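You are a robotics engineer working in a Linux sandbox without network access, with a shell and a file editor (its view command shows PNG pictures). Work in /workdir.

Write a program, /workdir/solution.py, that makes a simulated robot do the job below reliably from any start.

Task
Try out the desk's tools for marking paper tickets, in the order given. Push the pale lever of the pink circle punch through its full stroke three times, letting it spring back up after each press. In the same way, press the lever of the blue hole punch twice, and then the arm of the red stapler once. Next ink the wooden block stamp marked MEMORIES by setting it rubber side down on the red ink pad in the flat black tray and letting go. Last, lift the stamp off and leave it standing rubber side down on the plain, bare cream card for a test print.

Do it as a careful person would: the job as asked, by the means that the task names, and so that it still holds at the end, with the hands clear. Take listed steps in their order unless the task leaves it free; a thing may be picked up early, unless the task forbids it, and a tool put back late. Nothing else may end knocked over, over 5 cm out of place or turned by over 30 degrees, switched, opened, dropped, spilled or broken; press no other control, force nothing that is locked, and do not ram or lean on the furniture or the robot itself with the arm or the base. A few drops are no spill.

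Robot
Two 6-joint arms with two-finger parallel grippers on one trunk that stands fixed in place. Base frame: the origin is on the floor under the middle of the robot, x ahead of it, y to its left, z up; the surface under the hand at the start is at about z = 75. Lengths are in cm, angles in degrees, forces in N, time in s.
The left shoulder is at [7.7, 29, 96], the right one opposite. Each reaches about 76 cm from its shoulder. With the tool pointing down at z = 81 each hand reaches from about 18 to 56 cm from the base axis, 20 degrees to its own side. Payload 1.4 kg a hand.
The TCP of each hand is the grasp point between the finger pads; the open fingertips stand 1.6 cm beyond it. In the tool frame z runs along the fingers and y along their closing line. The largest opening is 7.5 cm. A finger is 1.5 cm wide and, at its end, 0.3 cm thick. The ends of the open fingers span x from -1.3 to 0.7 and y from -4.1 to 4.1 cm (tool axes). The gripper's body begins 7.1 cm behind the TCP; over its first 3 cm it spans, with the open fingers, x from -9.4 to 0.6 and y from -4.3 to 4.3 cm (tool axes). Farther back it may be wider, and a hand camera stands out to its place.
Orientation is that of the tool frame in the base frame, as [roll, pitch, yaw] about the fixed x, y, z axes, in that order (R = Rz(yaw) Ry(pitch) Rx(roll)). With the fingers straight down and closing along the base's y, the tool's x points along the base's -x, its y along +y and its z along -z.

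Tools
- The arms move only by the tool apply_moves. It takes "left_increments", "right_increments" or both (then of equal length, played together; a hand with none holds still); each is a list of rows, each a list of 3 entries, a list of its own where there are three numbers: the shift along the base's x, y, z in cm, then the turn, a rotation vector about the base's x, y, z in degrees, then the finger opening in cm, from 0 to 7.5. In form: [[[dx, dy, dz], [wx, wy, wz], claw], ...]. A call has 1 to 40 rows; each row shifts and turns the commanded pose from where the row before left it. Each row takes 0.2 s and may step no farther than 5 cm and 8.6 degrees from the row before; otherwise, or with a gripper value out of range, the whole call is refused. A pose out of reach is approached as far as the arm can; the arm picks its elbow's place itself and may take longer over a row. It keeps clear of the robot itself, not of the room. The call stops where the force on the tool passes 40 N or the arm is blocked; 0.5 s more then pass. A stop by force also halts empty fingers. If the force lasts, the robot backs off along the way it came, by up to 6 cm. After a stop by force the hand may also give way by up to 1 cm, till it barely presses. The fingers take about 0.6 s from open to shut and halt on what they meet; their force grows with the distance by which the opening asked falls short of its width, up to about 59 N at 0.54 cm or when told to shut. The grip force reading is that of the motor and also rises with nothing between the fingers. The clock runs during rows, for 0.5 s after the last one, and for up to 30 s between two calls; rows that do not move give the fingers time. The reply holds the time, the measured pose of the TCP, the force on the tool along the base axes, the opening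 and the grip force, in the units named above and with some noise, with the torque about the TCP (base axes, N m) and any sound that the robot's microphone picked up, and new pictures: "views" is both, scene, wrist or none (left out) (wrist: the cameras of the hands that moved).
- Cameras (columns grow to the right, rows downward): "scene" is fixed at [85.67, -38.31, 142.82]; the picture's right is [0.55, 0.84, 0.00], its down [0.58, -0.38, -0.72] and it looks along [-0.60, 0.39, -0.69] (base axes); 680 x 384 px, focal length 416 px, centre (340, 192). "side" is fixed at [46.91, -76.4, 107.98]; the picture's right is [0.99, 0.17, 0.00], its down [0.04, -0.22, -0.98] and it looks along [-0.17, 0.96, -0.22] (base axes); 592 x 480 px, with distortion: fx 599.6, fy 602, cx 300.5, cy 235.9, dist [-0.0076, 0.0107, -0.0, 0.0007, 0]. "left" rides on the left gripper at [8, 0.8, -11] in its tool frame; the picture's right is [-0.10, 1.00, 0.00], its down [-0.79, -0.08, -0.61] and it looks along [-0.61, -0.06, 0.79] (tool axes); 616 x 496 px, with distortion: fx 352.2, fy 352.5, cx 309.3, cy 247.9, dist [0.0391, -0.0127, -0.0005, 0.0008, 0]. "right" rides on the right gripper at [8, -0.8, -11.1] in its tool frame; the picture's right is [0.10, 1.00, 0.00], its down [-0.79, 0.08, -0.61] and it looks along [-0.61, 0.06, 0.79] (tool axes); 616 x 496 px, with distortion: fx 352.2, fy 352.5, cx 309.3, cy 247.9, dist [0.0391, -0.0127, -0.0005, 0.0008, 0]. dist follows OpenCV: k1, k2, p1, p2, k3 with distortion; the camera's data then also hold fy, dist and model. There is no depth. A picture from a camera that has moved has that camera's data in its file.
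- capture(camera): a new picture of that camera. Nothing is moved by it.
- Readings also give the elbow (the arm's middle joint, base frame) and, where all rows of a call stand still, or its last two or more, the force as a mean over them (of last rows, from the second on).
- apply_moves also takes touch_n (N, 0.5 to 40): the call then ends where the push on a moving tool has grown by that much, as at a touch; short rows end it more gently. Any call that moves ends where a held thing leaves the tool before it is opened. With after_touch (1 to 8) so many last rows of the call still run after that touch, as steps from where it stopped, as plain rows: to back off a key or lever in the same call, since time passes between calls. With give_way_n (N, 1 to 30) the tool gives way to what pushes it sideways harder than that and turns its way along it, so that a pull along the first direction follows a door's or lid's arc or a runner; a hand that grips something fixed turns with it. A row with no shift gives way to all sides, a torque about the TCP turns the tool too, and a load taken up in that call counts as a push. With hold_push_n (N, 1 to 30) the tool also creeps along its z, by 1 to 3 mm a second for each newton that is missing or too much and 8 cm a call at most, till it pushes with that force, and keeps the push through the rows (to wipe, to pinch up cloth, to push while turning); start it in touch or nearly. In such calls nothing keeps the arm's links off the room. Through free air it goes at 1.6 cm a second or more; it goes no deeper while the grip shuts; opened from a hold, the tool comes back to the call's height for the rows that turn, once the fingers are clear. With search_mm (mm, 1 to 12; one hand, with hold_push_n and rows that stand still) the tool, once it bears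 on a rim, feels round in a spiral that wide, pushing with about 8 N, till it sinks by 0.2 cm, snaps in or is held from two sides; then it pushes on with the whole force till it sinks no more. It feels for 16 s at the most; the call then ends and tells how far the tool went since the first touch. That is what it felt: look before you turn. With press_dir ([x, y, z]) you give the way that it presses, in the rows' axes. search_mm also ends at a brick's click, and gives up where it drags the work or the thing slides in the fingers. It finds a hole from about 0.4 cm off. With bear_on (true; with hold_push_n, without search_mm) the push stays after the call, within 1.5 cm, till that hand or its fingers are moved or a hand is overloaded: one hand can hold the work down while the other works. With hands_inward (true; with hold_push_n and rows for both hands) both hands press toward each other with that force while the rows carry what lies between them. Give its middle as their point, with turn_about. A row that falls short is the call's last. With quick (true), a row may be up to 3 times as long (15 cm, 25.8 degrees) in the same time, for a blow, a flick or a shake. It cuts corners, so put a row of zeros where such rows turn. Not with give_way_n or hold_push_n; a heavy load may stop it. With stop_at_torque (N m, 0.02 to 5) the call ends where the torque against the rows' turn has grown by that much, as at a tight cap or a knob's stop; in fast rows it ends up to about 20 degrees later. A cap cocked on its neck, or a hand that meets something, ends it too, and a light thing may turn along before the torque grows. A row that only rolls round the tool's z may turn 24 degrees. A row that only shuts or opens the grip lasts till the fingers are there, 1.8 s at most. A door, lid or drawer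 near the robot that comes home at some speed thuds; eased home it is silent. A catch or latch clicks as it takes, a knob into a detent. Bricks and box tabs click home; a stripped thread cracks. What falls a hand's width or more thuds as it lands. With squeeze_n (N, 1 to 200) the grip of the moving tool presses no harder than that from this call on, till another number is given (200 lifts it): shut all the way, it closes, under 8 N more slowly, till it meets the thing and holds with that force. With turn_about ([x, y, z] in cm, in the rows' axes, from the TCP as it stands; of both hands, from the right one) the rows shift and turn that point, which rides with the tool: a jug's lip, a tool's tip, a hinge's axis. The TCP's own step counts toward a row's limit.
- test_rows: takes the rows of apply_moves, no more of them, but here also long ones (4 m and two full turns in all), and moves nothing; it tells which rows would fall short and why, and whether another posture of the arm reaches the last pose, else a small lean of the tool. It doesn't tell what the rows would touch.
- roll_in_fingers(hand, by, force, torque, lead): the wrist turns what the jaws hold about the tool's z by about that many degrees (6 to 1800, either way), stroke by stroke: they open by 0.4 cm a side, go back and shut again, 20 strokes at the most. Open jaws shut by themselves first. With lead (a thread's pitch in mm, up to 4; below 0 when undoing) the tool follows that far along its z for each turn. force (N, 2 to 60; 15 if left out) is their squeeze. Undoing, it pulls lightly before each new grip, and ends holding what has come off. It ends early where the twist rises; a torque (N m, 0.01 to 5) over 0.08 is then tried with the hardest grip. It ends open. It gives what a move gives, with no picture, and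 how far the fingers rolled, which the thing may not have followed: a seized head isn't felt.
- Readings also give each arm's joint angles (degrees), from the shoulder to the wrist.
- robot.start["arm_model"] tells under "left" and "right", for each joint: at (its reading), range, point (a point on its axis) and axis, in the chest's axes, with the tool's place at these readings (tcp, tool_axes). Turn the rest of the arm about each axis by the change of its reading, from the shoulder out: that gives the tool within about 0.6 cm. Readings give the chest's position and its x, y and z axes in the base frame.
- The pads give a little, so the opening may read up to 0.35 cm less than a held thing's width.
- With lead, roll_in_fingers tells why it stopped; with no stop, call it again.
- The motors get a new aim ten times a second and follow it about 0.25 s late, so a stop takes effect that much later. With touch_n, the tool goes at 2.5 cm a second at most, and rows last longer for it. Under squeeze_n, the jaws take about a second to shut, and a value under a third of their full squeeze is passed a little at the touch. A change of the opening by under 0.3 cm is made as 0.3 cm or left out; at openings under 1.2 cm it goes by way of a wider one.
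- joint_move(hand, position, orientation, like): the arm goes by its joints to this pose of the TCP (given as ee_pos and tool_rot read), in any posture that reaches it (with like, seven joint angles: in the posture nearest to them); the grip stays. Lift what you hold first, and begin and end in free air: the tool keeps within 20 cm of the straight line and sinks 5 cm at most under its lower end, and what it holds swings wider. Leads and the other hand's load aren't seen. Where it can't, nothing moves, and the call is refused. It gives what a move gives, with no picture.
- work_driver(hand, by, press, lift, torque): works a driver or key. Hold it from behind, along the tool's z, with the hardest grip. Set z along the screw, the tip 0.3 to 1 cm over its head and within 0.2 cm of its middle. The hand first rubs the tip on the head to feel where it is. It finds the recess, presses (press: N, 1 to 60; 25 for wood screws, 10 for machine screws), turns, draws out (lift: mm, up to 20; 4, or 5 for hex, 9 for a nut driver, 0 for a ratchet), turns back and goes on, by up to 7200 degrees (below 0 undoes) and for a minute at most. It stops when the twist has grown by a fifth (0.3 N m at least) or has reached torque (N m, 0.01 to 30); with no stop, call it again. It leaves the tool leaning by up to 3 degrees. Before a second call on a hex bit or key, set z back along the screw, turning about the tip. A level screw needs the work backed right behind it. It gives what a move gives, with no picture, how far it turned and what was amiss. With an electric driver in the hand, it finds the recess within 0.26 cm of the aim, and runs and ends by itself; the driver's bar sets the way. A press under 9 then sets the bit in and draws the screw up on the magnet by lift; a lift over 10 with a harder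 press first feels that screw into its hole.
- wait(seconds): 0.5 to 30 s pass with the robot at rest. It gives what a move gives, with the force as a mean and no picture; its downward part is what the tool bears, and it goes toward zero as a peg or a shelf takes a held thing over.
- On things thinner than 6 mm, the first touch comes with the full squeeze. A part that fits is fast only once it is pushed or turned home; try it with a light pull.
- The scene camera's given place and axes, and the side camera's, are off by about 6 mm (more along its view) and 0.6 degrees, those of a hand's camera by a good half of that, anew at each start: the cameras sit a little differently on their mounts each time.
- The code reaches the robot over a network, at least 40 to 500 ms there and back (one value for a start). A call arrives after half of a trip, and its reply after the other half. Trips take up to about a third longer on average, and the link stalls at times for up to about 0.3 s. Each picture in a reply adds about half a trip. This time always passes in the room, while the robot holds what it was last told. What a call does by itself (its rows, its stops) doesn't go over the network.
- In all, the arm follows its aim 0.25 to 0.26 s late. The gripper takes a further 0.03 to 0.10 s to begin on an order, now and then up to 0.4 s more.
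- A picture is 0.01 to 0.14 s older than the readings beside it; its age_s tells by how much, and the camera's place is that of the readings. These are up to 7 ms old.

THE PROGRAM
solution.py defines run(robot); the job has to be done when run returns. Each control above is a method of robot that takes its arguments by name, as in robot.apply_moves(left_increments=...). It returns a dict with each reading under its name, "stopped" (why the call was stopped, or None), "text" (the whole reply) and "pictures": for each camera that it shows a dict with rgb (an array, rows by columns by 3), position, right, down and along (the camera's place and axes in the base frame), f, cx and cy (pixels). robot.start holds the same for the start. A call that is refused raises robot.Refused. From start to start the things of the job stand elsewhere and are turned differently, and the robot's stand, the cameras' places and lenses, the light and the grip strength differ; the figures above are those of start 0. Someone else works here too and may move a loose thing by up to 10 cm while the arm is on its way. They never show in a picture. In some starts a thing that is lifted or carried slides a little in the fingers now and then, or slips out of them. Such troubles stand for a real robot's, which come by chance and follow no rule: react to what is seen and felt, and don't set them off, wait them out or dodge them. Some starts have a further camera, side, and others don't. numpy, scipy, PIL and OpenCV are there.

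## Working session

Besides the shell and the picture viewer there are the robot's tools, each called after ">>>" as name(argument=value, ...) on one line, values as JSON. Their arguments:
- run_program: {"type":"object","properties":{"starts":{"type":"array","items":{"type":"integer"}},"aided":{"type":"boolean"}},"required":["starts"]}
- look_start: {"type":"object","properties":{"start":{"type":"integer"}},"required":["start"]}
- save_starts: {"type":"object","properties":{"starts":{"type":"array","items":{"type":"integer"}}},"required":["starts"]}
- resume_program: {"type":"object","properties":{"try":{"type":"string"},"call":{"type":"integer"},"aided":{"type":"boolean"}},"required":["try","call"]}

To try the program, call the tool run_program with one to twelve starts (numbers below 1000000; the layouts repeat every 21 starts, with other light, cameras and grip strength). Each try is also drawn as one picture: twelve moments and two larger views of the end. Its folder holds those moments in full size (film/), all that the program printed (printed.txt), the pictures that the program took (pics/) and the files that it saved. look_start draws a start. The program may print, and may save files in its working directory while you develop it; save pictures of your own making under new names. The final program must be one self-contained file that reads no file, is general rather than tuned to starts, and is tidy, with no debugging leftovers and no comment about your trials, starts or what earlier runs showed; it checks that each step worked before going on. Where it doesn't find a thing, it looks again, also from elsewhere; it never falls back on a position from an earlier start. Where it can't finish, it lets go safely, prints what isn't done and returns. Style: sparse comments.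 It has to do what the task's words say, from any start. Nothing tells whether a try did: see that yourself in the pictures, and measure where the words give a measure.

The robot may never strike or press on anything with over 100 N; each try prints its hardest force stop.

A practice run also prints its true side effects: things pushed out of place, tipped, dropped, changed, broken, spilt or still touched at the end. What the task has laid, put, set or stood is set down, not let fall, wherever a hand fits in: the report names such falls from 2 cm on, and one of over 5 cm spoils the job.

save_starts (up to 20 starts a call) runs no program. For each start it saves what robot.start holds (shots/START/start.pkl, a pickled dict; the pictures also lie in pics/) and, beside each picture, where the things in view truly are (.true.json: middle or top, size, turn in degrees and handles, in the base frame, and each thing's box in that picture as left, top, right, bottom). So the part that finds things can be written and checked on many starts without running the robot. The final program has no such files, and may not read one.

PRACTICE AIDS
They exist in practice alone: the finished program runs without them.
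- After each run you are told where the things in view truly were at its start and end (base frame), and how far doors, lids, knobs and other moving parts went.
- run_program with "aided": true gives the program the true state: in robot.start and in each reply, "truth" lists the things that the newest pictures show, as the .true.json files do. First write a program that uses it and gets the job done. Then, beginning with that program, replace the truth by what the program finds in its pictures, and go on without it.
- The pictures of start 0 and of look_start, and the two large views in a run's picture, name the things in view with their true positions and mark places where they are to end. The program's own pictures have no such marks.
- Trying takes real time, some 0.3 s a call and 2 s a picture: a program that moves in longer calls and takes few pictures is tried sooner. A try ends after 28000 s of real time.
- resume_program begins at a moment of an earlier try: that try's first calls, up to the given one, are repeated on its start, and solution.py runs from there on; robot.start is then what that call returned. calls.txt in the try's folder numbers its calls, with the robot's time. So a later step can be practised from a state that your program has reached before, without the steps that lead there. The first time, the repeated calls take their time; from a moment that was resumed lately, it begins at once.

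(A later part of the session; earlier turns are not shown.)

>>> run_program(starts=[70003,70004,70005,70006,70007,70008,70009,70010,70011,70012,70013,70014])

```text
start 70003: the program ran to its end; ended at 330 s after 195 calls; force stops 0; side effects: none; picture: runs/032_start70003/film.png
truly, at the start (base frame, cm): punch lever middle [44.5, 0.0, 80.8], turned to -14.0 degrees (shut -14.0, open 0.0); hole punch lever middle [43.0, -17.0, 80.8], turned to -0.0 degrees (shut 0.0, open 16.0); stapler arm middle [42.0, 14.9, 79.1], turned to -0.0 degrees (shut 0.0, open 9.0); rubber stamp middle [25.3, 31.9, 76.2], turned 156.0 degrees; red ink pad middle [47.4, 30.0, 75.8], turned -143.0 degrees; card middle [59.4, 1.3, 75.0], turned -54.0 degrees; stapler middle [42.0, 15.0, 76.6], turned -90.0 degrees; punch ram middle [44.0, 0.0, 78.8], slid to 1.22 (shut -0.1, open 1.4); circle punch middle [42.9, 0.0, 77.5], turned -90.0 degrees; card strip middle [41.2, -2.0, 76.2], turned -90.0 degrees; hole punch middle [44.0, -17.0, 76.9], turned -90.0 degrees; self-adhesive button middle [62.1, 32.5, 75.4], turned -70.0 degrees; card strip middle [58.0, -31.5, 75.0], turned -93.0 degrees; short piece of twine middle [64.1, 33.7, 75.3]; heart sticker middle [65.3, 30.0, 75.2], turned -90.0 degrees; long piece of twine middle [67.8, 22.0, 75.5]
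truly, at the end (base frame, cm): punch lever middle [44.6, 0.0, 80.8], turned to -14.0 degrees (shut -14.0, open 0.0); hole punch lever middle [43.0, -17.0, 80.8], turned to -0.0 degrees (shut 0.0, open 16.0); stapler arm middle [42.0, 14.9, 79.1], turned to -0.0 degrees (shut 0.0, open 9.0); rubber stamp middle [60.0, 0.9, 76.3], turned 126.0 degrees; red ink pad middle [47.4, 29.9, 75.8], turned -143.0 degrees; card middle [59.7, 1.3, 75.0], turned -53.0 degrees; hole punch middle [44.1, -17.0, 76.9], turned -90.0 degrees; card strip middle [58.0, -31.5, 75.0], turned -93.0 degrees; stapler middle [42.0, 15.0, 76.6], turned -90.0 degrees; black paper offcut middle [56.6, 63.6, 75.0], its own corners [[52.5, 64.3, 75.0], [55.8, 60.1, 75.0], [60.4, 62.5, 75.0], [57.6, 67.7, 75.0]], 100% lying open; film strip paper middle [59.3, 59.0, 75.0], its own corners [[56.6, 59.8, 75.0], [57.7, 56.6, 75.0], [62.0, 58.1, 75.0], [61.0, 61.4, 75.0]], 100% lying open
truly, parts that move: punch lever turns from -14 (shut) to 0 (open) degrees: -14 at the start, -14 to 0 on the way, -14 at the end; hole punch lever turns from 0 (shut) to 16 (open) degrees: -0 at the start, -0 to 16 on the way, -0 at the end; stapler arm turns from 0 (shut) to 9 (open) degrees: -0 at the start, -0 to 9 on the way, -0 at the end; punch ram slides from -1 (shut) to 14 (open) mm: 12.2 at the start, -0 to 12.2 on the way, 12.2 at the end

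start 70004: the program ran to its end; ended at 360 s after 187 calls; force stops 0; side effects: none; picture: runs/032_start70004/film.png
truly, at the start (base frame, cm): punch lever middle [39.5, -5.0, 80.8], turned to -14.0 degrees (shut -14.0, open 0.0); hole punch lever middle [38.0, -22.0, 80.8], turned to -0.0 degrees (shut 0.0, open 16.0); stapler arm middle [37.0, 9.9, 79.1], turned to -0.0 degrees (shut 0.0, open 9.0); rubber stamp middle [22.9, 19.2, 76.2], turned 146.0 degrees; red ink pad middle [39.6, 32.4, 75.8], turned -70.0 degrees; card middle [57.9, -2.1, 75.0], turned 168.0 degrees; punch ram middle [39.0, -5.0, 78.8], slid to 1.22 (shut -0.1, open 1.4); card strip middle [36.2, -7.0, 76.2], turned -90.0 degrees; circle punch middle [37.8, -5.0, 77.5], turned -90.0 degrees; stapler middle [37.0, 10.0, 76.6], turned -90.0 degrees; hole punch middle [39.0, -22.0, 76.9], turned -90.0 degrees; self-adhesive button middle [57.1, 27.5, 75.4], turned -70.0 degrees; short piece of twine middle [59.1, 28.7, 75.3]; heart sticker middle [60.3, 25.0, 75.2], turned -90.0 degrees; long piece of twine middle [62.8, 16.9, 75.5]; self-adhesive button middle [62.0, -8.5, 75.3], turned -90.0 degrees
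truly, at the end (base frame, cm): punch lever middle [39.6, -5.0, 80.8], turned to -14.0 degrees (shut -14.0, open 0.0); hole punch lever middle [38.0, -22.0, 80.8], turned to -0.0 degrees (shut 0.0, open 16.0); stapler arm middle [37.0, 9.8, 79.1], turned to -0.0 degrees (shut 0.0, open 9.0); rubber stamp middle [57.8, -1.9, 76.3], turned 160.0 degrees; red ink pad middle [39.7, 32.4, 75.8], turned -70.0 degrees; card middle [58.2, -2.3, 75.0], turned 168.0 degrees; hole punch middle [39.1, -22.0, 76.9], turned -90.0 degrees; black paper offcut middle [51.6, 58.6, 75.0], its own corners [[47.5, 59.2, 75.0], [50.8, 55.1, 75.0], [55.4, 57.5, 75.0], [52.6, 62.7, 75.0]], 100% lying open; card strip middle [53.0, -36.5, 75.0], turned -93.0 degrees; film strip paper middle [54.3, 54.0, 75.0], its own corners [[51.6, 54.8, 75.0], [52.7, 51.6, 75.0], [57.0, 53.1, 75.0], [56.0, 56.3, 75.0]], 100% lying open; paper camera middle [54.3, 56.2, 75.2], its own corners [[52.5, 58.4, 75.2], [51.4, 55.8, 75.2], [56.1, 53.9, 75.2], [57.2, 56.5, 75.3]], 100% lying open; white tape roll middle [54.5, 61.8, 75.7], turned -90.0 degrees; starry paper card middle [53.8, 62.6, 75.1], its own corners [[51.7, 66.1, 75.1], [51.3, 58.6, 75.1], [56.0, 59.1, 75.2], [56.2, 66.6, 75.2]], 100% lying open; paper ticket middle [54.5, 61.9, 75.2], its own corners [[52.6, 62.7, 75.2], [54.6, 59.7, 75.2], [56.4, 61.0, 75.3], [54.4, 64.0, 75.2]], 100% lying open; round paper tag middle [57.7, 57.9, 75.3], its own corners [[55.8, 59.8, 75.2], [55.8, 55.8, 75.3], [59.7, 56.0, 75.4], [59.7, 60.1, 75.3]], 100% lying open; sheet of clear wrapping film middle [56.7, 60.5, 75.1], its own corners [[51.8, 68.3, 75.0], [49.9, 54.4, 75.0], [61.6, 52.5, 75.2], [63.4, 67.0, 75.3]], 100% lying open
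truly, parts that move: punch lever turns from -14 (shut) to 0 (open) degrees: -14 at the start, -14 to 0 on the way, -14 at the end; hole punch lever turns from 0 (shut) to 16 (open) degrees: -0 at the start, -0 to 16 on the way, -0 at the end; stapler arm turns from 0 (shut) to 9 (open) degrees: -0 at the start, -0 to 9 on the way, -0 at the end; punch ram slides from -1 (shut) to 14 (open) mm: 12.2 at the start, -0 to 12.2 on the way, 12.2 at the end

start 70005: the program ran to its end; ended at 418 s after 240 calls; force stops 1, the hardest at 40 N; side effects: none; picture: runs/032_start70005/film.png
truly, at the start (base frame, cm): punch lever middle [39.5, 0.0, 80.8], turned to -14.0 degrees (shut -14.0, open 0.0); hole punch lever middle [38.0, -17.0, 80.8], turned to -0.0 degrees (shut 0.0, open 16.0); stapler arm middle [37.0, 14.9, 79.1], turned to -0.0 degrees (shut 0.0, open 9.0); rubber stamp middle [31.1, 15.0, 76.2], turned -98.0 degrees; red ink pad middle [33.8, 36.0, 75.8], turned -162.0 degrees; card middle [54.5, -16.4, 75.0], turned -111.0 degrees; stapler middle [37.0, 15.0, 76.6], turned -90.0 degrees; punch ram middle [39.0, 0.0, 78.8], slid to 1.22 (shut -0.1, open 1.4); circle punch middle [37.9, 0.0, 77.5], turned -90.0 degrees; card strip middle [36.2, -2.0, 76.2], turned -90.0 degrees; self-adhesive button middle [57.1, 32.5, 75.4], turned -70.0 degrees; card strip middle [53.0, -31.5, 75.0], turned -93.0 degrees; hole punch middle [39.0, -17.0, 76.9], turned -90.0 degrees; short piece of twine middle [59.1, 33.7, 75.3]; heart sticker middle [60.3, 30.0, 75.2], turned -90.0 degrees; long piece of twine middle [62.8, 21.9, 75.5]
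truly, at the end (base frame, cm): punch lever middle [39.6, 0.0, 80.8], turned to -14.0 degrees (shut -14.0, open 0.0); hole punch lever middle [38.0, -17.0, 80.8], turned to -0.0 degrees (shut 0.0, open 16.0); stapler arm middle [37.0, 14.8, 79.1], turned to -0.0 degrees (shut 0.0, open 9.0); rubber stamp middle [54.3, -16.5, 76.3], turned -125.0 degrees; red ink pad middle [33.8, 35.9, 75.8], turned -162.0 degrees; card middle [54.7, -16.6, 75.0], turned -113.0 degrees; hole punch middle [39.1, -17.0, 76.9], turned -90.0 degrees; card strip middle [53.0, -31.5, 75.0], turned -93.0 degrees; black paper offcut middle [51.6, 63.6, 75.0], its own corners [[47.5, 64.2, 75.0], [50.8, 60.1, 75.0], [55.4, 62.5, 75.0], [52.6, 67.7, 75.0]], 100% lying open; film strip paper middle [54.3, 59.0, 75.0], its own corners [[51.6, 59.8, 75.0], [52.7, 56.6, 75.0], [57.0, 58.1, 75.0], [56.0, 61.3, 75.0]], 100% lying open; stapler middle [37.0, 15.0, 76.6], turned -90.0 degrees; paper camera middle [54.3, 61.2, 75.2], its own corners [[52.5, 63.4, 75.2], [51.4, 60.8, 75.2], [56.1, 58.9, 75.2], [57.2, 61.5, 75.3]], 100% lying open; paper word strip middle [51.0, 66.4, 75.1], its own corners [[50.8, 67.8, 75.1], [50.7, 65.0, 75.1], [51.3, 64.9, 75.1], [51.3, 67.8, 75.1]], 100% lying open; paper label middle [51.9, 65.8, 75.2], its own corners [[51.9, 67.2, 75.2], [51.4, 64.5, 75.2], [51.9, 64.3, 75.2], [52.4, 67.1, 75.2]], 100% lying open; self-adhesive button middle [57.1, 32.5, 75.4], turned -70.0 degrees; short piece of twine middle [59.1, 33.7, 75.3]
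truly, parts that move: punch lever turns from -14 (shut) to 0 (open) degrees: -14 at the start, -14 to 0 on the way, -14 at the end; hole punch lever turns from 0 (shut) to 16 (open) degrees: -0 at the start, -0 to 16 on the way, -0 at the end; stapler arm turns from 0 (shut) to 9 (open) degrees: -0 at the start, -0 to 9 on the way, -0 at the end; punch ram slides from -1 (shut) to 14 (open) mm: 12.2 at the start, -0 to 12.2 on the way, 12.2 at the end
Trying again: the stamp is not where it was.
Trying again: the stamp needs a new grip.

start 70006: the program ran to its end; ended at 351 s after 202 calls; force stops 0; side effects: none; picture: runs/032_start70006/film.png
truly, at the start (base frame, cm): punch lever middle [44.5, 0.0, 80.8], turned to -14.0 degrees (shut -14.0, open 0.0); hole punch lever middle [43.0, -17.0, 80.8], turned to -0.0 degrees (shut 0.0, open 16.0); stapler arm middle [42.0, 14.9, 79.1], turned to -0.0 degrees (shut 0.0, open 9.0); rubber stamp middle [24.4, 23.1, 76.2], turned -60.0 degrees; red ink pad middle [43.4, 35.0, 75.8], turned -86.0 degrees; card middle [61.0, 4.9, 75.0], turned -49.0 degrees; stapler middle [42.0, 15.0, 76.6], turned -90.0 degrees; punch ram middle [44.0, 0.0, 78.8], slid to 1.22 (shut -0.1, open 1.4); hole punch middle [44.0, -17.0, 76.9], turned -90.0 degrees; circle punch middle [42.9, 0.0, 77.5], turned -90.0 degrees; card strip middle [41.2, -2.0, 76.2], turned -90.0 degrees; card strip middle [58.0, -31.5, 75.0], turned -93.0 degrees; self-adhesive button middle [62.1, 32.5, 75.4], turned -70.0 degrees; short piece of twine middle [64.1, 33.7, 75.3]; heart sticker middle [65.3, 30.0, 75.2], turned -90.0 degrees; long piece of twine middle [67.8, 21.9, 75.5]
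truly, at the end (base frame, cm): punch lever middle [44.6, 0.0, 80.8], turned to -14.0 degrees (shut -14.0, open 0.0); hole punch lever middle [43.0, -17.0, 80.8], turned to -0.0 degrees (shut 0.0, open 16.0); stapler arm middle [42.0, 14.8, 79.1], turned to -0.0 degrees (shut 0.0, open 9.0); rubber stamp middle [59.4, 5.3, 76.3], turned 153.0 degrees; red ink pad middle [43.5, 35.0, 75.8], turned -85.0 degrees; card middle [61.0, 4.9, 75.0], turned -49.0 degrees; hole punch middle [44.1, -17.0, 76.9], turned -90.0 degrees; stapler middle [42.0, 15.0, 76.6], turned -90.0 degrees; card strip middle [58.0, -31.5, 75.0], turned -93.0 degrees; black paper offcut middle [56.6, 63.6, 75.0], its own corners [[52.5, 64.2, 75.0], [55.8, 60.1, 75.0], [60.4, 62.5, 75.0], [57.6, 67.7, 75.0]], 100% lying open; film strip paper middle [59.3, 58.9, 75.0], its own corners [[56.6, 59.8, 75.0], [57.7, 56.6, 75.0], [62.0, 58.1, 75.0], [61.0, 61.3, 75.0]], 100% lying open
truly, parts that move: punch lever turns from -14 (shut) to 0 (open) degrees: -14 at the start, -14 to 0 on the way, -14 at the end; hole punch lever turns from 0 (shut) to 16 (open) degrees: -0 at the start, -0 to 16 on the way, -0 at the end; stapler arm turns from 0 (shut) to 9 (open) degrees: -0 at the start, -0 to 9 on the way, -0 at the end; punch ram slides from -1 (shut) to 14 (open) mm: 12.2 at the start, -0 to 12.2 on the way, 12.2 at the end

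start 70007: the program ran to its end; ended at 453 s after 205 calls; force stops 1, the hardest at 40 N; side effects: none; picture: runs/032_start70007/film.png
truly, at the start (base frame, cm): punch lever middle [44.5, -5.0, 80.8], turned to -14.0 degrees (shut -14.0, open 0.0); hole punch lever middle [43.0, -22.0, 80.8], turned to -0.0 degrees (shut 0.0, open 16.0); stapler arm middle [42.0, 9.9, 79.1], turned to -0.0 degrees (shut 0.0, open 9.0); rubber stamp middle [41.0, 33.3, 76.2], turned -110.0 degrees; red ink pad middle [44.7, 23.9, 75.8], turned 169.0 degrees; card middle [56.9, -5.7, 75.0], turned 83.0 degrees; stapler middle [42.0, 10.0, 76.6], turned -90.0 degrees; punch ram middle [44.0, -5.0, 78.8], slid to 1.22 (shut -0.1, open 1.4); circle punch middle [42.8, -5.0, 77.5], turned -90.0 degrees; card strip middle [41.2, -7.0, 76.2], turned -90.0 degrees; hole punch middle [44.0, -22.0, 76.9], turned -90.0 degrees; card strip middle [58.0, -36.5, 75.0], turned -93.0 degrees; self-adhesive button middle [62.1, 27.5, 75.4], turned -70.0 degrees; short piece of twine middle [64.1, 28.7, 75.3]; heart sticker middle [65.3, 25.0, 75.2], turned -90.0 degrees; long piece of twine middle [67.8, 16.9, 75.5]
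truly, at the end (base frame, cm): punch lever middle [44.6, -5.0, 80.8], turned to -14.0 degrees (shut -14.0, open 0.0); hole punch lever middle [43.0, -22.0, 80.8], turned to -0.0 degrees (shut 0.0, open 16.0); stapler arm middle [42.0, 9.8, 79.1], turned to -0.0 degrees (shut 0.0, open 9.0); rubber stamp middle [57.1, -6.5, 76.3], turned 81.0 degrees; red ink pad middle [44.7, 24.0, 75.8], turned 169.0 degrees; card middle [57.0, -5.5, 75.0], turned 83.0 degrees; hole punch middle [44.1, -22.0, 76.9], turned -90.0 degrees; card strip middle [58.0, -36.5, 75.0], turned -93.0 degrees; black paper offcut middle [56.6, 58.6, 75.0], its own corners [[52.5, 59.2, 75.0], [55.8, 55.1, 75.0], [60.4, 57.5, 75.0], [57.6, 62.7, 75.0]], 100% lying open; film strip paper middle [59.3, 53.9, 75.0], its own corners [[56.6, 54.8, 75.0], [57.7, 51.6, 75.0], [62.0, 53.1, 75.0], [61.0, 56.3, 75.0]], 100% lying open; paper camera middle [59.3, 56.2, 75.2], its own corners [[57.5, 58.4, 75.2], [56.4, 55.8, 75.2], [61.1, 53.9, 75.2], [62.2, 56.5, 75.3]], 100% lying open; seat ticket middle [59.2, 61.1, 75.2], its own corners [[58.0, 63.3, 75.2], [58.6, 58.6, 75.2], [60.2, 58.9, 75.2], [60.1, 63.6, 75.2]], 100% lying open; white tape roll middle [59.5, 61.8, 75.7], turned -90.0 degrees; starry paper card middle [58.8, 62.6, 75.1], its own corners [[56.7, 66.1, 75.1], [56.3, 58.6, 75.1], [61.0, 59.1, 75.2], [61.2, 66.6, 75.2]], 100% lying open; paper ticket middle [59.5, 61.9, 75.2], its own corners [[57.6, 62.7, 75.2], [59.6, 59.7, 75.2], [61.4, 61.0, 75.3], [59.4, 64.0, 75.2]], 100% lying open
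truly, parts that move: punch lever turns from -14 (shut) to 0 (open) degrees: -14 at the start, -14 to 0 on the way, -14 at the end; hole punch lever turns from 0 (shut) to 16 (open) degrees: -0 at the start, -0 to 16 on the way, -0 at the end; stapler arm turns from 0 (shut) to 9 (open) degrees: -0 at the start, -0 to 9 on the way, -0 at the end; punch ram slides from -1 (shut) to 14 (open) mm: 12.2 at the start, -0 to 12.2 on the way, 12.2 at the end

start 70008: the program ran to its end; ended at 375 s after 225 calls; force stops 0; side effects: none; picture: runs/032_start70008/film.png
truly, at the start (base frame, cm): punch lever middle [49.5, -10.0, 80.8], turned to -14.0 degrees (shut -14.0, open 0.0); hole punch lever middle [48.0, -27.0, 80.8], turned to -0.0 degrees (shut 0.0, open 16.0); stapler arm middle [47.0, 4.8, 79.1], turned to -0.0 degrees (shut 0.0, open 9.0); rubber stamp middle [36.4, 33.3, 76.2], turned -25.0 degrees; red ink pad middle [51.7, 25.6, 75.8], turned -75.0 degrees; card middle [62.7, -9.3, 75.0], turned 176.0 degrees; hole punch middle [49.0, -27.0, 76.9], turned -90.0 degrees; stapler middle [47.0, 5.0, 76.6], turned -90.0 degrees; punch ram middle [49.0, -10.0, 78.8], slid to 1.22 (shut -0.1, open 1.4); card strip middle [46.2, -12.0, 76.2], turned -90.0 degrees; card strip middle [63.0, -41.5, 75.0], turned -93.0 degrees; circle punch middle [47.8, -10.0, 77.5], turned -90.0 degrees
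truly, at the end (base frame, cm): punch lever middle [49.7, -10.0, 80.8], turned to -14.0 degrees (shut -14.0, open 0.0); hole punch lever middle [48.0, -27.0, 80.8], turned to -0.0 degrees (shut 0.0, open 16.0); stapler arm middle [47.0, 4.8, 79.1], turned to -0.0 degrees (shut 0.0, open 9.0); rubber stamp middle [63.6, -9.4, 76.3], turned -108.0 degrees; red ink pad middle [51.6, 25.6, 75.8], turned -75.0 degrees; card middle [63.1, -9.0, 75.0], turned 175.0 degrees; hole punch middle [49.1, -27.0, 76.9], turned -90.0 degrees; black paper offcut middle [61.6, 53.6, 75.0], its own corners [[57.5, 54.2, 75.0], [60.8, 50.1, 75.0], [65.4, 52.5, 75.0], [62.6, 57.7, 75.0]], 100% lying open
truly, parts that move: punch lever turns from -14 (shut) to 0 (open) degrees: -14 at the start, -14 to 0 on the way, -14 at the end; hole punch lever turns from 0 (shut) to 16 (open) degrees: -0 at the start, -0 to 16 on the way, -0 at the end; stapler arm turns from 0 (shut) to 9 (open) degrees: -0 at the start, -0 to 9 on the way, -0 at the end; punch ram slides from -1 (shut) to 14 (open) mm: 12.2 at the start, -0 to 12.2 on the way, 12.2 at the end

start 70009: the program ran to its end; ended at 329 s after 195 calls; force stops 0; side effects: none; picture: runs/032_start70009/film.png
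truly, at the start (base frame, cm): punch lever middle [44.5, 0.0, 80.8], turned to -14.0 degrees (shut -14.0, open 0.0); hole punch lever middle [43.0, -17.0, 80.8], turned to -0.0 degrees (shut 0.0, open 16.0); stapler arm middle [42.0, 14.9, 79.1], turned to -0.0 degrees (shut 0.0, open 9.0); rubber stamp middle [29.8, 29.6, 76.2], turned 50.0 degrees; red ink pad middle [47.6, 31.4, 75.8], turned 12.0 degrees; card middle [60.0, 3.4, 75.0], turned -63.0 degrees; stapler middle [42.0, 15.0, 76.6], turned -90.0 degrees; hole punch middle [44.0, -17.0, 76.9], turned -90.0 degrees; punch ram middle [44.0, 0.0, 78.8], slid to 1.22 (shut -0.1, open 1.4); self-adhesive button middle [62.1, 32.5, 75.4], turned -70.0 degrees; card strip middle [58.0, -31.5, 75.0], turned -93.0 degrees; circle punch middle [42.9, 0.0, 77.5], turned -90.0 degrees; short piece of twine middle [64.1, 33.7, 75.3]; card strip middle [41.2, -2.0, 76.2], turned -90.0 degrees; heart sticker middle [65.3, 30.0, 75.2], turned -90.0 degrees; long piece of twine middle [67.8, 21.9, 75.5]
truly, at the end (base frame, cm): punch lever middle [44.6, 0.0, 80.8], turned to -14.0 degrees (shut -14.0, open 0.0); hole punch lever middle [43.0, -17.0, 80.8], turned to -0.0 degrees (shut 0.0, open 16.0); stapler arm middle [42.0, 14.8, 79.1], turned to -0.0 degrees (shut 0.0, open 9.0); rubber stamp middle [60.0, 3.4, 76.3], turned -64.0 degrees; red ink pad middle [47.6, 31.4, 75.8], turned 12.0 degrees; card middle [60.3, 3.2, 75.0], turned -64.0 degrees; hole punch middle [44.1, -17.0, 76.9], turned -90.0 degrees; stapler middle [42.0, 15.0, 76.6], turned -90.0 degrees; card strip middle [58.0, -31.5, 75.0], turned -93.0 degrees; black paper offcut middle [56.6, 63.6, 75.0], its own corners [[52.5, 64.2, 75.0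], [55.8, 60.1, 75.0], [60.4, 62.5, 75.0], [57.6, 67.7, 75.0]], 100% lying open; film strip paper middle [59.3, 58.9, 75.0], its own corners [[56.6, 59.8, 75.0], [57.7, 56.6, 75.0], [62.0, 58.1, 75.0], [61.0, 61.3, 75.0]], 100% lying open; paper camera middle [59.3, 61.2, 75.2], its own corners [[57.5, 63.4, 75.2], [56.4, 60.8, 75.2], [61.1, 58.9, 75.2], [62.2, 61.5, 75.3]], 100% lying open
truly, parts that move: punch lever turns from -14 (shut) to 0 (open) degrees: -14 at the start, -14 to 0 on the way, -14 at the end; hole punch lever turns from 0 (shut) to 16 (open) degrees: -0 at the start, -0 to 16 on the way, -0 at the end; stapler arm turns from 0 (shut) to 9 (open) degrees: -0 at the start, -0 to 9 on the way, -0 at the end; punch ram slides from -1 (shut) to 14 (open) mm: 12.2 at the start, -0 to 12.2 on the way, 12.2 at the end

start 70010: the program ran to its end; ended at 410 s after 211 calls; force stops 0; side effects: none; picture: runs/032_start70010/film.png
truly, at the start (base frame, cm): punch lever middle [44.5, -10.0, 80.8], turned to -14.0 degrees (shut -14.0, open 0.0); hole punch lever middle [43.0, -27.0, 80.8], turned to -0.0 degrees (shut 0.0, open 16.0); stapler arm middle [42.0, 4.9, 79.1], turned to -0.0 degrees (shut 0.0, open 9.0); rubber stamp middle [28.8, 11.3, 76.2], turned -128.0 degrees; red ink pad middle [41.5, 28.9, 75.8], turned -82.0 degrees; card middle [58.2, -10.6, 75.0], turned -26.0 degrees; stapler middle [42.0, 5.0, 76.6], turned -90.0 degrees; punch ram middle [44.0, -10.0, 78.8], slid to 1.22 (shut -0.1, open 1.4); hole punch middle [44.0, -27.0, 76.9], turned -90.0 degrees; card strip middle [41.2, -12.0, 76.2], turned -90.0 degrees; circle punch middle [42.8, -10.0, 77.5], turned -90.0 degrees; card strip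 middle [58.0, -41.5, 75.0], turned -93.0 degrees
truly, at the end (base frame, cm): punch lever middle [44.6, -10.0, 80.8], turned to -14.0 degrees (shut -14.0, open 0.0); hole punch lever middle [43.0, -27.0, 80.8], turned to -0.0 degrees (shut 0.0, open 16.0); stapler arm middle [42.0, 4.8, 79.1], turned to -0.0 degrees (shut 0.0, open 9.0); rubber stamp middle [58.9, -11.2, 76.3], turned 71.0 degrees; red ink pad middle [41.5, 28.9, 75.8], turned -82.0 degrees; card middle [58.6, -10.3, 75.0], turned -26.0 degrees; hole punch middle [44.1, -27.0, 76.9], turned -90.0 degrees; black paper offcut middle [56.6, 53.6, 75.0], its own corners [[52.5, 54.2, 75.0], [55.8, 50.1, 75.0], [60.4, 52.5, 75.0], [57.6, 57.7, 75.0]], 100% lying open; card strip middle [58.0, -41.5, 75.0], turned -93.0 degrees; film strip paper middle [59.3, 48.9, 75.0], its own corners [[56.6, 49.8, 75.0], [57.7, 46.6, 75.0], [62.0, 48.1, 75.0], [61.0, 51.3, 75.0]], 100% lying open; paper camera middle [59.3, 51.2, 75.2], its own corners [[57.5, 53.4, 75.2], [56.4, 50.8, 75.2], [61.1, 48.9, 75.2], [62.2, 51.5, 75.3]], 100% lying open; card strip middle [41.2, -12.0, 76.2], turned -90.0 degrees; starry paper card middle [58.8, 57.6, 75.1], its own corners [[56.7, 61.1, 75.1], [56.3, 53.6, 75.1], [61.0, 54.1, 75.2], [61.2, 61.6, 75.2]], 100% lying open; white tape roll middle [59.5, 56.8, 75.7], turned -90.0 degrees; paper ticket middle [59.5, 56.9, 75.2], its own corners [[57.6, 57.7, 75.2], [59.6, 54.7, 75.2], [61.4, 56.0, 75.3], [59.4, 59.0, 75.2]], 100% lying open; punch ram middle [44.0, -10.0, 78.8], slid to 1.22 (shut -0.1, open 1.4)
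truly, parts that move: punch lever turns from -14 (shut) to 0 (open) degrees: -14 at the start, -14 to 0 on the way, -14 at the end; hole punch lever turns from 0 (shut) to 16 (open) degrees: -0 at the start, -0 to 16 on the way, -0 at the end; stapler arm turns from 0 (shut) to 9 (open) degrees: -0 at the start, -0 to 9 on the way, -0 at the end; punch ram slides from -1 (shut) to 14 (open) mm: 12.2 at the start, -0 to 12.2 on the way, 12.2 at the end

start 70011: the program ran to its end; ended at 390 s after 191 calls; force stops 0; side effects: none; picture: runs/032_start70011/film.png
truly, at the start (base frame, cm): punch lever middle [44.5, -10.0, 80.8], turned to -14.0 degrees (shut -14.0, open 0.0); hole punch lever middle [43.0, -27.0, 80.8], turned to -0.0 degrees (shut 0.0, open 16.0); stapler arm middle [42.0, 4.9, 79.1], turned to -0.0 degrees (shut 0.0, open 9.0); rubber stamp middle [40.3, 30.8, 76.2], turned -157.0 degrees; red ink pad middle [43.1, 21.4, 75.8], turned 34.0 degrees; card middle [60.6, -12.2, 75.0], turned 94.0 degrees; stapler middle [42.0, 5.0, 76.6], turned -90.0 degrees; hole punch middle [44.0, -27.0, 76.9], turned -90.0 degrees; punch ram middle [44.0, -10.0, 78.8], slid to 1.22 (shut -0.1, open 1.4); card strip middle [41.2, -12.0, 76.2], turned -90.0 degrees; circle punch middle [42.9, -10.0, 77.5], turned -90.0 degrees; card strip middle [58.0, -41.5, 75.0], turned -93.0 degrees
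truly, at the end (base frame, cm): punch lever middle [44.6, -10.0, 80.8], turned to -14.0 degrees (shut -14.0, open 0.0); hole punch lever middle [43.0, -27.0, 80.8], turned to -0.0 degrees (shut 0.0, open 16.0); stapler arm middle [42.0, 4.8, 79.1], turned to -0.0 degrees (shut 0.0, open 9.0); rubber stamp middle [61.0, -12.6, 76.3], turned -108.0 degrees; red ink pad middle [43.0, 21.4, 75.8], turned 34.0 degrees; card middle [60.7, -12.1, 75.0], turned 95.0 degrees; hole punch middle [44.1, -27.0, 76.9], turned -90.0 degrees; black paper offcut middle [56.6, 53.6, 75.0], its own corners [[52.5, 54.3, 75.0], [55.8, 50.1, 75.0], [60.4, 52.5, 75.0], [57.6, 57.7, 75.0]], 100% lying open; card strip middle [58.0, -41.5, 75.0], turned -93.0 degrees; film strip paper middle [59.3, 49.0, 75.0], its own corners [[56.6, 49.8, 75.0], [57.7, 46.6, 75.0], [62.0, 48.1, 75.0], [61.0, 51.4, 75.0]], 100% lying open; paper camera middle [59.3, 51.2, 75.2], its own corners [[57.5, 53.4, 75.2], [56.4, 50.8, 75.2], [61.1, 49.0, 75.2], [62.2, 51.5, 75.3]], 100% lying open; card strip middle [41.3, -12.0, 76.2], turned -90.0 degrees; starry paper card middle [58.8, 57.6, 75.1], its own corners [[56.7, 61.1, 75.1], [56.2, 53.6, 75.1], [61.0, 54.1, 75.2], [61.2, 61.6, 75.2]], 100% lying open; white tape roll middle [59.4, 56.8, 75.7], turned -90.0 degrees; paper ticket middle [59.5, 56.9, 75.2], its own corners [[57.6, 57.7, 75.2], [59.5, 54.7, 75.2], [61.4, 56.0, 75.3], [59.4, 59.0, 75.2]], 100% lying open; punch ram middle [44.1, -10.0, 78.8], slid to 1.22 (shut -0.1, open 1.4)
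truly, parts that move: punch lever turns from -14 (shut) to 0 (open) degrees: -14 at the start, -14 to 0 on the way, -14 at the end; hole punch lever turns from 0 (shut) to 16 (open) degrees: -0 at the start, -0 to 16 on the way, -0 at the end; stapler arm turns from 0 (shut) to 9 (open) degrees: -0 at the start, -0 to 9 on the way, -0 at the end; punch ram slides from -1 (shut) to 14 (open) mm: 12.2 at the start, -0 to 12.2 on the way, 12.2 at the end

start 70012: the program ran to its end; ended at 336 s after 188 calls; force stops 0; side effects: none; picture: runs/032_start70012/film.png
truly, at the start (base frame, cm): punch lever middle [44.5, -5.0, 80.8], turned to -14.0 degrees (shut -14.0, open 0.0); hole punch lever middle [43.0, -22.0, 80.8], turned to -0.0 degrees (shut 0.0, open 16.0); stapler arm middle [42.0, 9.9, 79.1], turned to -0.0 degrees (shut 0.0, open 9.0); rubber stamp middle [27.7, 20.3, 76.2], turned -122.0 degrees; red ink pad middle [41.4, 27.2, 75.8], turned 165.0 degrees; card middle [58.4, -4.9, 75.0], turned 153.0 degrees; stapler middle [42.0, 10.0, 76.6], turned -90.0 degrees; punch ram middle [44.0, -5.0, 78.8], slid to 1.22 (shut -0.1, open 1.4); hole punch middle [44.0, -22.0, 76.9], turned -90.0 degrees; circle punch middle [42.8, -5.0, 77.5], turned -90.0 degrees; card strip middle [41.2, -7.0, 76.2], turned -90.0 degrees; card strip middle [58.0, -36.5, 75.0], turned -93.0 degrees; self-adhesive button middle [62.1, 27.5, 75.4], turned -70.0 degrees
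truly, at the end (base frame, cm): punch lever middle [44.6, -5.0, 80.8], turned to -14.0 degrees (shut -14.0, open 0.0); hole punch lever middle [43.0, -22.0, 80.8], turned to -0.0 degrees (shut 0.0, open 16.0); stapler arm middle [42.0, 9.8, 79.1], turned to -0.0 degrees (shut 0.0, open 9.0); rubber stamp middle [58.7, -5.0, 76.3], turned 100.0 degrees; red ink pad middle [41.4, 27.3, 75.8], turned 165.0 degrees; card middle [58.6, -5.1, 75.0], turned 153.0 degrees; hole punch middle [44.0, -22.0, 76.9], turned -90.0 degrees; card strip middle [58.0, -36.5, 75.0], turned -93.0 degrees; black paper offcut middle [56.6, 58.6, 75.0], its own corners [[52.5, 59.2, 75.0], [55.8, 55.1, 75.0], [60.4, 57.5, 75.0], [57.6, 62.7, 75.0]], 100% lying open; film strip paper middle [59.3, 53.9, 75.0], its own corners [[56.6, 54.8, 75.0], [57.7, 51.6, 75.0], [62.0, 53.1, 75.0], [61.0, 56.3, 75.0]], 100% lying open; paper camera middle [59.3, 56.2, 75.2], its own corners [[57.5, 58.4, 75.2], [56.4, 55.8, 75.2], [61.1, 53.9, 75.2], [62.2, 56.5, 75.3]], 100% lying open; seat ticket middle [59.2, 61.1, 75.2], its own corners [[58.0, 63.3, 75.2], [58.6, 58.6, 75.2], [60.2, 58.9, 75.2], [60.1, 63.6, 75.2]], 100% lying open
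truly, parts that move: punch lever turns from -14 (shut) to 0 (open) degrees: -14 at the start, -14 to 0 on the way, -14 at the end; hole punch lever turns from 0 (shut) to 16 (open) degrees: -0 at the start, -0 to 16 on the way, -0 at the end; stapler arm turns from 0 (shut) to 9 (open) degrees: -0 at the start, -0 to 9 on the way, -0 at the end; punch ram slides from -1 (shut) to 14 (open) mm: 12.2 at the start, -0 to 12.2 on the way, 12.2 at the end

start 70013: the program ran to its end; ended at 438 s after 224 calls; force stops 0; side effects: none; picture: runs/032_start70013/film.png
truly, at the start (base frame, cm): punch lever middle [49.5, -5.0, 80.8], turned to -14.0 degrees (shut -14.0, open 0.0); hole punch lever middle [48.0, -22.0, 80.8], turned to -0.0 degrees (shut 0.0, open 16.0); stapler arm middle [47.0, 9.8, 79.1], turned to -0.0 degrees (shut 0.0, open 9.0); rubber stamp middle [41.4, 18.8, 76.2], turned 69.0 degrees; red ink pad middle [45.5, 37.6, 75.8], turned 20.0 degrees; card middle [68.9, -2.0, 75.0], turned -4.0 degrees; card strip middle [46.2, -7.0, 76.2], turned -90.0 degrees; punch ram middle [49.0, -5.0, 78.8], slid to 1.22 (shut -0.1, open 1.4); circle punch middle [47.8, -5.0, 77.5], turned -90.0 degrees; stapler middle [47.0, 10.0, 76.6], turned -90.0 degrees; hole punch middle [49.0, -22.0, 76.9], turned -90.0 degrees
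truly, at the end (base frame, cm): punch lever middle [49.7, -5.0, 80.8], turned to -14.0 degrees (shut -14.0, open 0.0); hole punch lever middle [48.0, -22.0, 80.8], turned to -0.0 degrees (shut 0.0, open 16.0); stapler arm middle [47.0, 9.8, 79.1], turned to -0.0 degrees (shut 0.0, open 9.0); rubber stamp middle [67.2, -2.8, 76.3], turned -153.0 degrees; red ink pad middle [45.6, 37.3, 75.8], turned 20.0 degrees; card middle [69.4, -1.8, 75.0], turned -3.0 degrees; hole punch middle [49.1, -22.0, 76.9], turned -90.0 degrees
truly, parts that move: punch lever turns from -14 (shut) to 0 (open) degrees: -14 at the start, -14 to 0 on the way, -14 at the end; hole punch lever turns from 0 (shut) to 16 (open) degrees: -0 at the start, -0 to 16 on the way, -0 at the end; stapler arm turns from 0 (shut) to 9 (open) degrees: -0 at the start, -0 to 9 on the way, -0 at the end; punch ram slides from -1 (shut) to 14 (open) mm: 12.2 at the start, -0 to 12.2 on the way, 12.2 at the end

start 70014: the program ran to its end; ended at 372 s after 199 calls; force stops 0; side effects: none; picture: runs/032_start70014/film.png
truly, at the start (base frame, cm): punch lever middle [44.5, -5.0, 80.8], turned to -14.0 degrees (shut -14.0, open 0.0); hole punch lever middle [43.0, -22.0, 80.8], turned to -0.0 degrees (shut 0.0, open 16.0); stapler arm middle [42.0, 9.9, 79.1], turned to -0.0 degrees (shut 0.0, open 9.0); rubber stamp middle [32.0, 9.4, 76.2], turned 145.0 degrees; red ink pad middle [45.7, 26.4, 75.8], turned -137.0 degrees; card middle [57.5, -10.5, 75.0], turned 89.0 degrees; stapler middle [42.0, 10.0, 76.6], turned -90.0 degrees; punch ram middle [44.0, -5.0, 78.8], slid to 1.22 (shut -0.1, open 1.4); card strip middle [41.2, -7.0, 76.2], turned -90.0 degrees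; circle punch middle [42.8, -5.0, 77.5], turned -90.0 degrees; hole punch middle [44.0, -22.0, 76.9], turned -90.0 degrees; self-adhesive button middle [62.1, 27.5, 75.4], turned -70.0 degrees; short piece of twine middle [64.1, 28.7, 75.3]; heart sticker middle [65.3, 25.0, 75.2], turned -90.0 degrees; long piece of twine middle [67.8, 16.9, 75.5]; ticket booth sticker middle [68.3, 11.9, 75.6], turned -90.0 degrees
truly, at the end (base frame, cm): punch lever middle [44.6, -5.0, 80.8], turned to -14.0 degrees (shut -14.0, open 0.0); hole punch lever middle [43.0, -22.0, 80.8], turned to -0.0 degrees (shut 0.0, open 16.0); stapler arm middle [42.0, 9.8, 79.1], turned to -0.0 degrees (shut 0.0, open 9.0); rubber stamp middle [57.9, -11.5, 76.3], turned -99.0 degrees; red ink pad middle [45.8, 26.2, 75.8], turned -138.0 degrees; card middle [57.7, -10.3, 75.0], turned 89.0 degrees; hole punch middle [44.1, -22.0, 76.9], turned -90.0 degrees; card strip middle [58.0, -36.5, 75.0], turned -93.0 degrees; black paper offcut middle [56.6, 58.6, 75.0], its own corners [[52.5, 59.2, 75.0], [55.8, 55.1, 75.0], [60.4, 57.5, 75.0], [57.6, 62.7, 75.0]], 100% lying open; film strip paper middle [59.3, 53.9, 75.0], its own corners [[56.6, 54.8, 75.0], [57.7, 51.6, 75.0], [62.0, 53.1, 75.0], [61.0, 56.3, 75.0]], 100% lying open; paper camera middle [59.3, 56.2, 75.2], its own corners [[57.5, 58.4, 75.2], [56.4, 55.8, 75.2], [61.1, 53.9, 75.2], [62.2, 56.5, 75.3]], 100% lying open; seat ticket middle [59.2, 61.1, 75.2], its own corners [[58.0, 63.3, 75.2], [58.6, 58.6, 75.2], [60.2, 58.9, 75.2], [60.1, 63.6, 75.2]], 100% lying open; white tape roll middle [59.5, 61.8, 75.7], turned -90.0 degrees; starry paper card middle [58.8, 62.6, 75.1], its own corners [[56.7, 66.1, 75.1], [56.3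, 58.6, 75.1], [61.0, 59.1, 75.2], [61.2, 66.6, 75.2]], 100% lying open; paper ticket middle [59.5, 61.9, 75.2], its own corners [[57.6, 62.7, 75.2], [59.6, 59.7, 75.2], [61.4, 61.0, 75.3], [59.4, 64.0, 75.2]], 100% lying open
truly, parts that move: punch lever turns from -14 (shut) to 0 (open) degrees: -14 at the start, -14 to 0 on the way, -14 at the end; hole punch lever turns from 0 (shut) to 16 (open) degrees: -0 at the start, -0 to 16 on the way, -0 at the end; stapler arm turns from 0 (shut) to 9 (open) degrees: -0 at the start, -0 to 9 on the way, -0 at the end; punch ram slides from -1 (shut) to 14 (open) mm: 12.2 at the start, -0 to 12.2 on the way, 12.2 at the end
```

```bash
cd /workdir; ls; cat build.sh; wc -l src/*; ls runs 2>/dev/null | tail -15
```

```text
__pycache__
build.sh
dev
pics
runs
shots
solution.py
src
start0
view
#!/bin/bash
cd /workdir
{ cat src/a_vision.py; echo; echo; cat src/b_arm.py; echo; echo; cat src/c_job.py; [ "$1" != final ] && { [ "$1" == skip ] && echo "SKIP = True" || echo "SKIP = False"; cat src/z_debug.py; }; } > solution.py
python3 -m py_compile solution.py; wc -l solution.py
  532 src/a_vision.py
  252 src/b_arm.py
  591 src/c_job.py
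   78 src/z_debug.py
 1453 total
031_start4203
031_start4207
031_start4220
032_start70003
032_start70004
032_start70005
032_start70006
032_start70007
032_start70008
032_start70009
032_start70010
032_start70011
032_start70012
032_start70013
032_start70014
```

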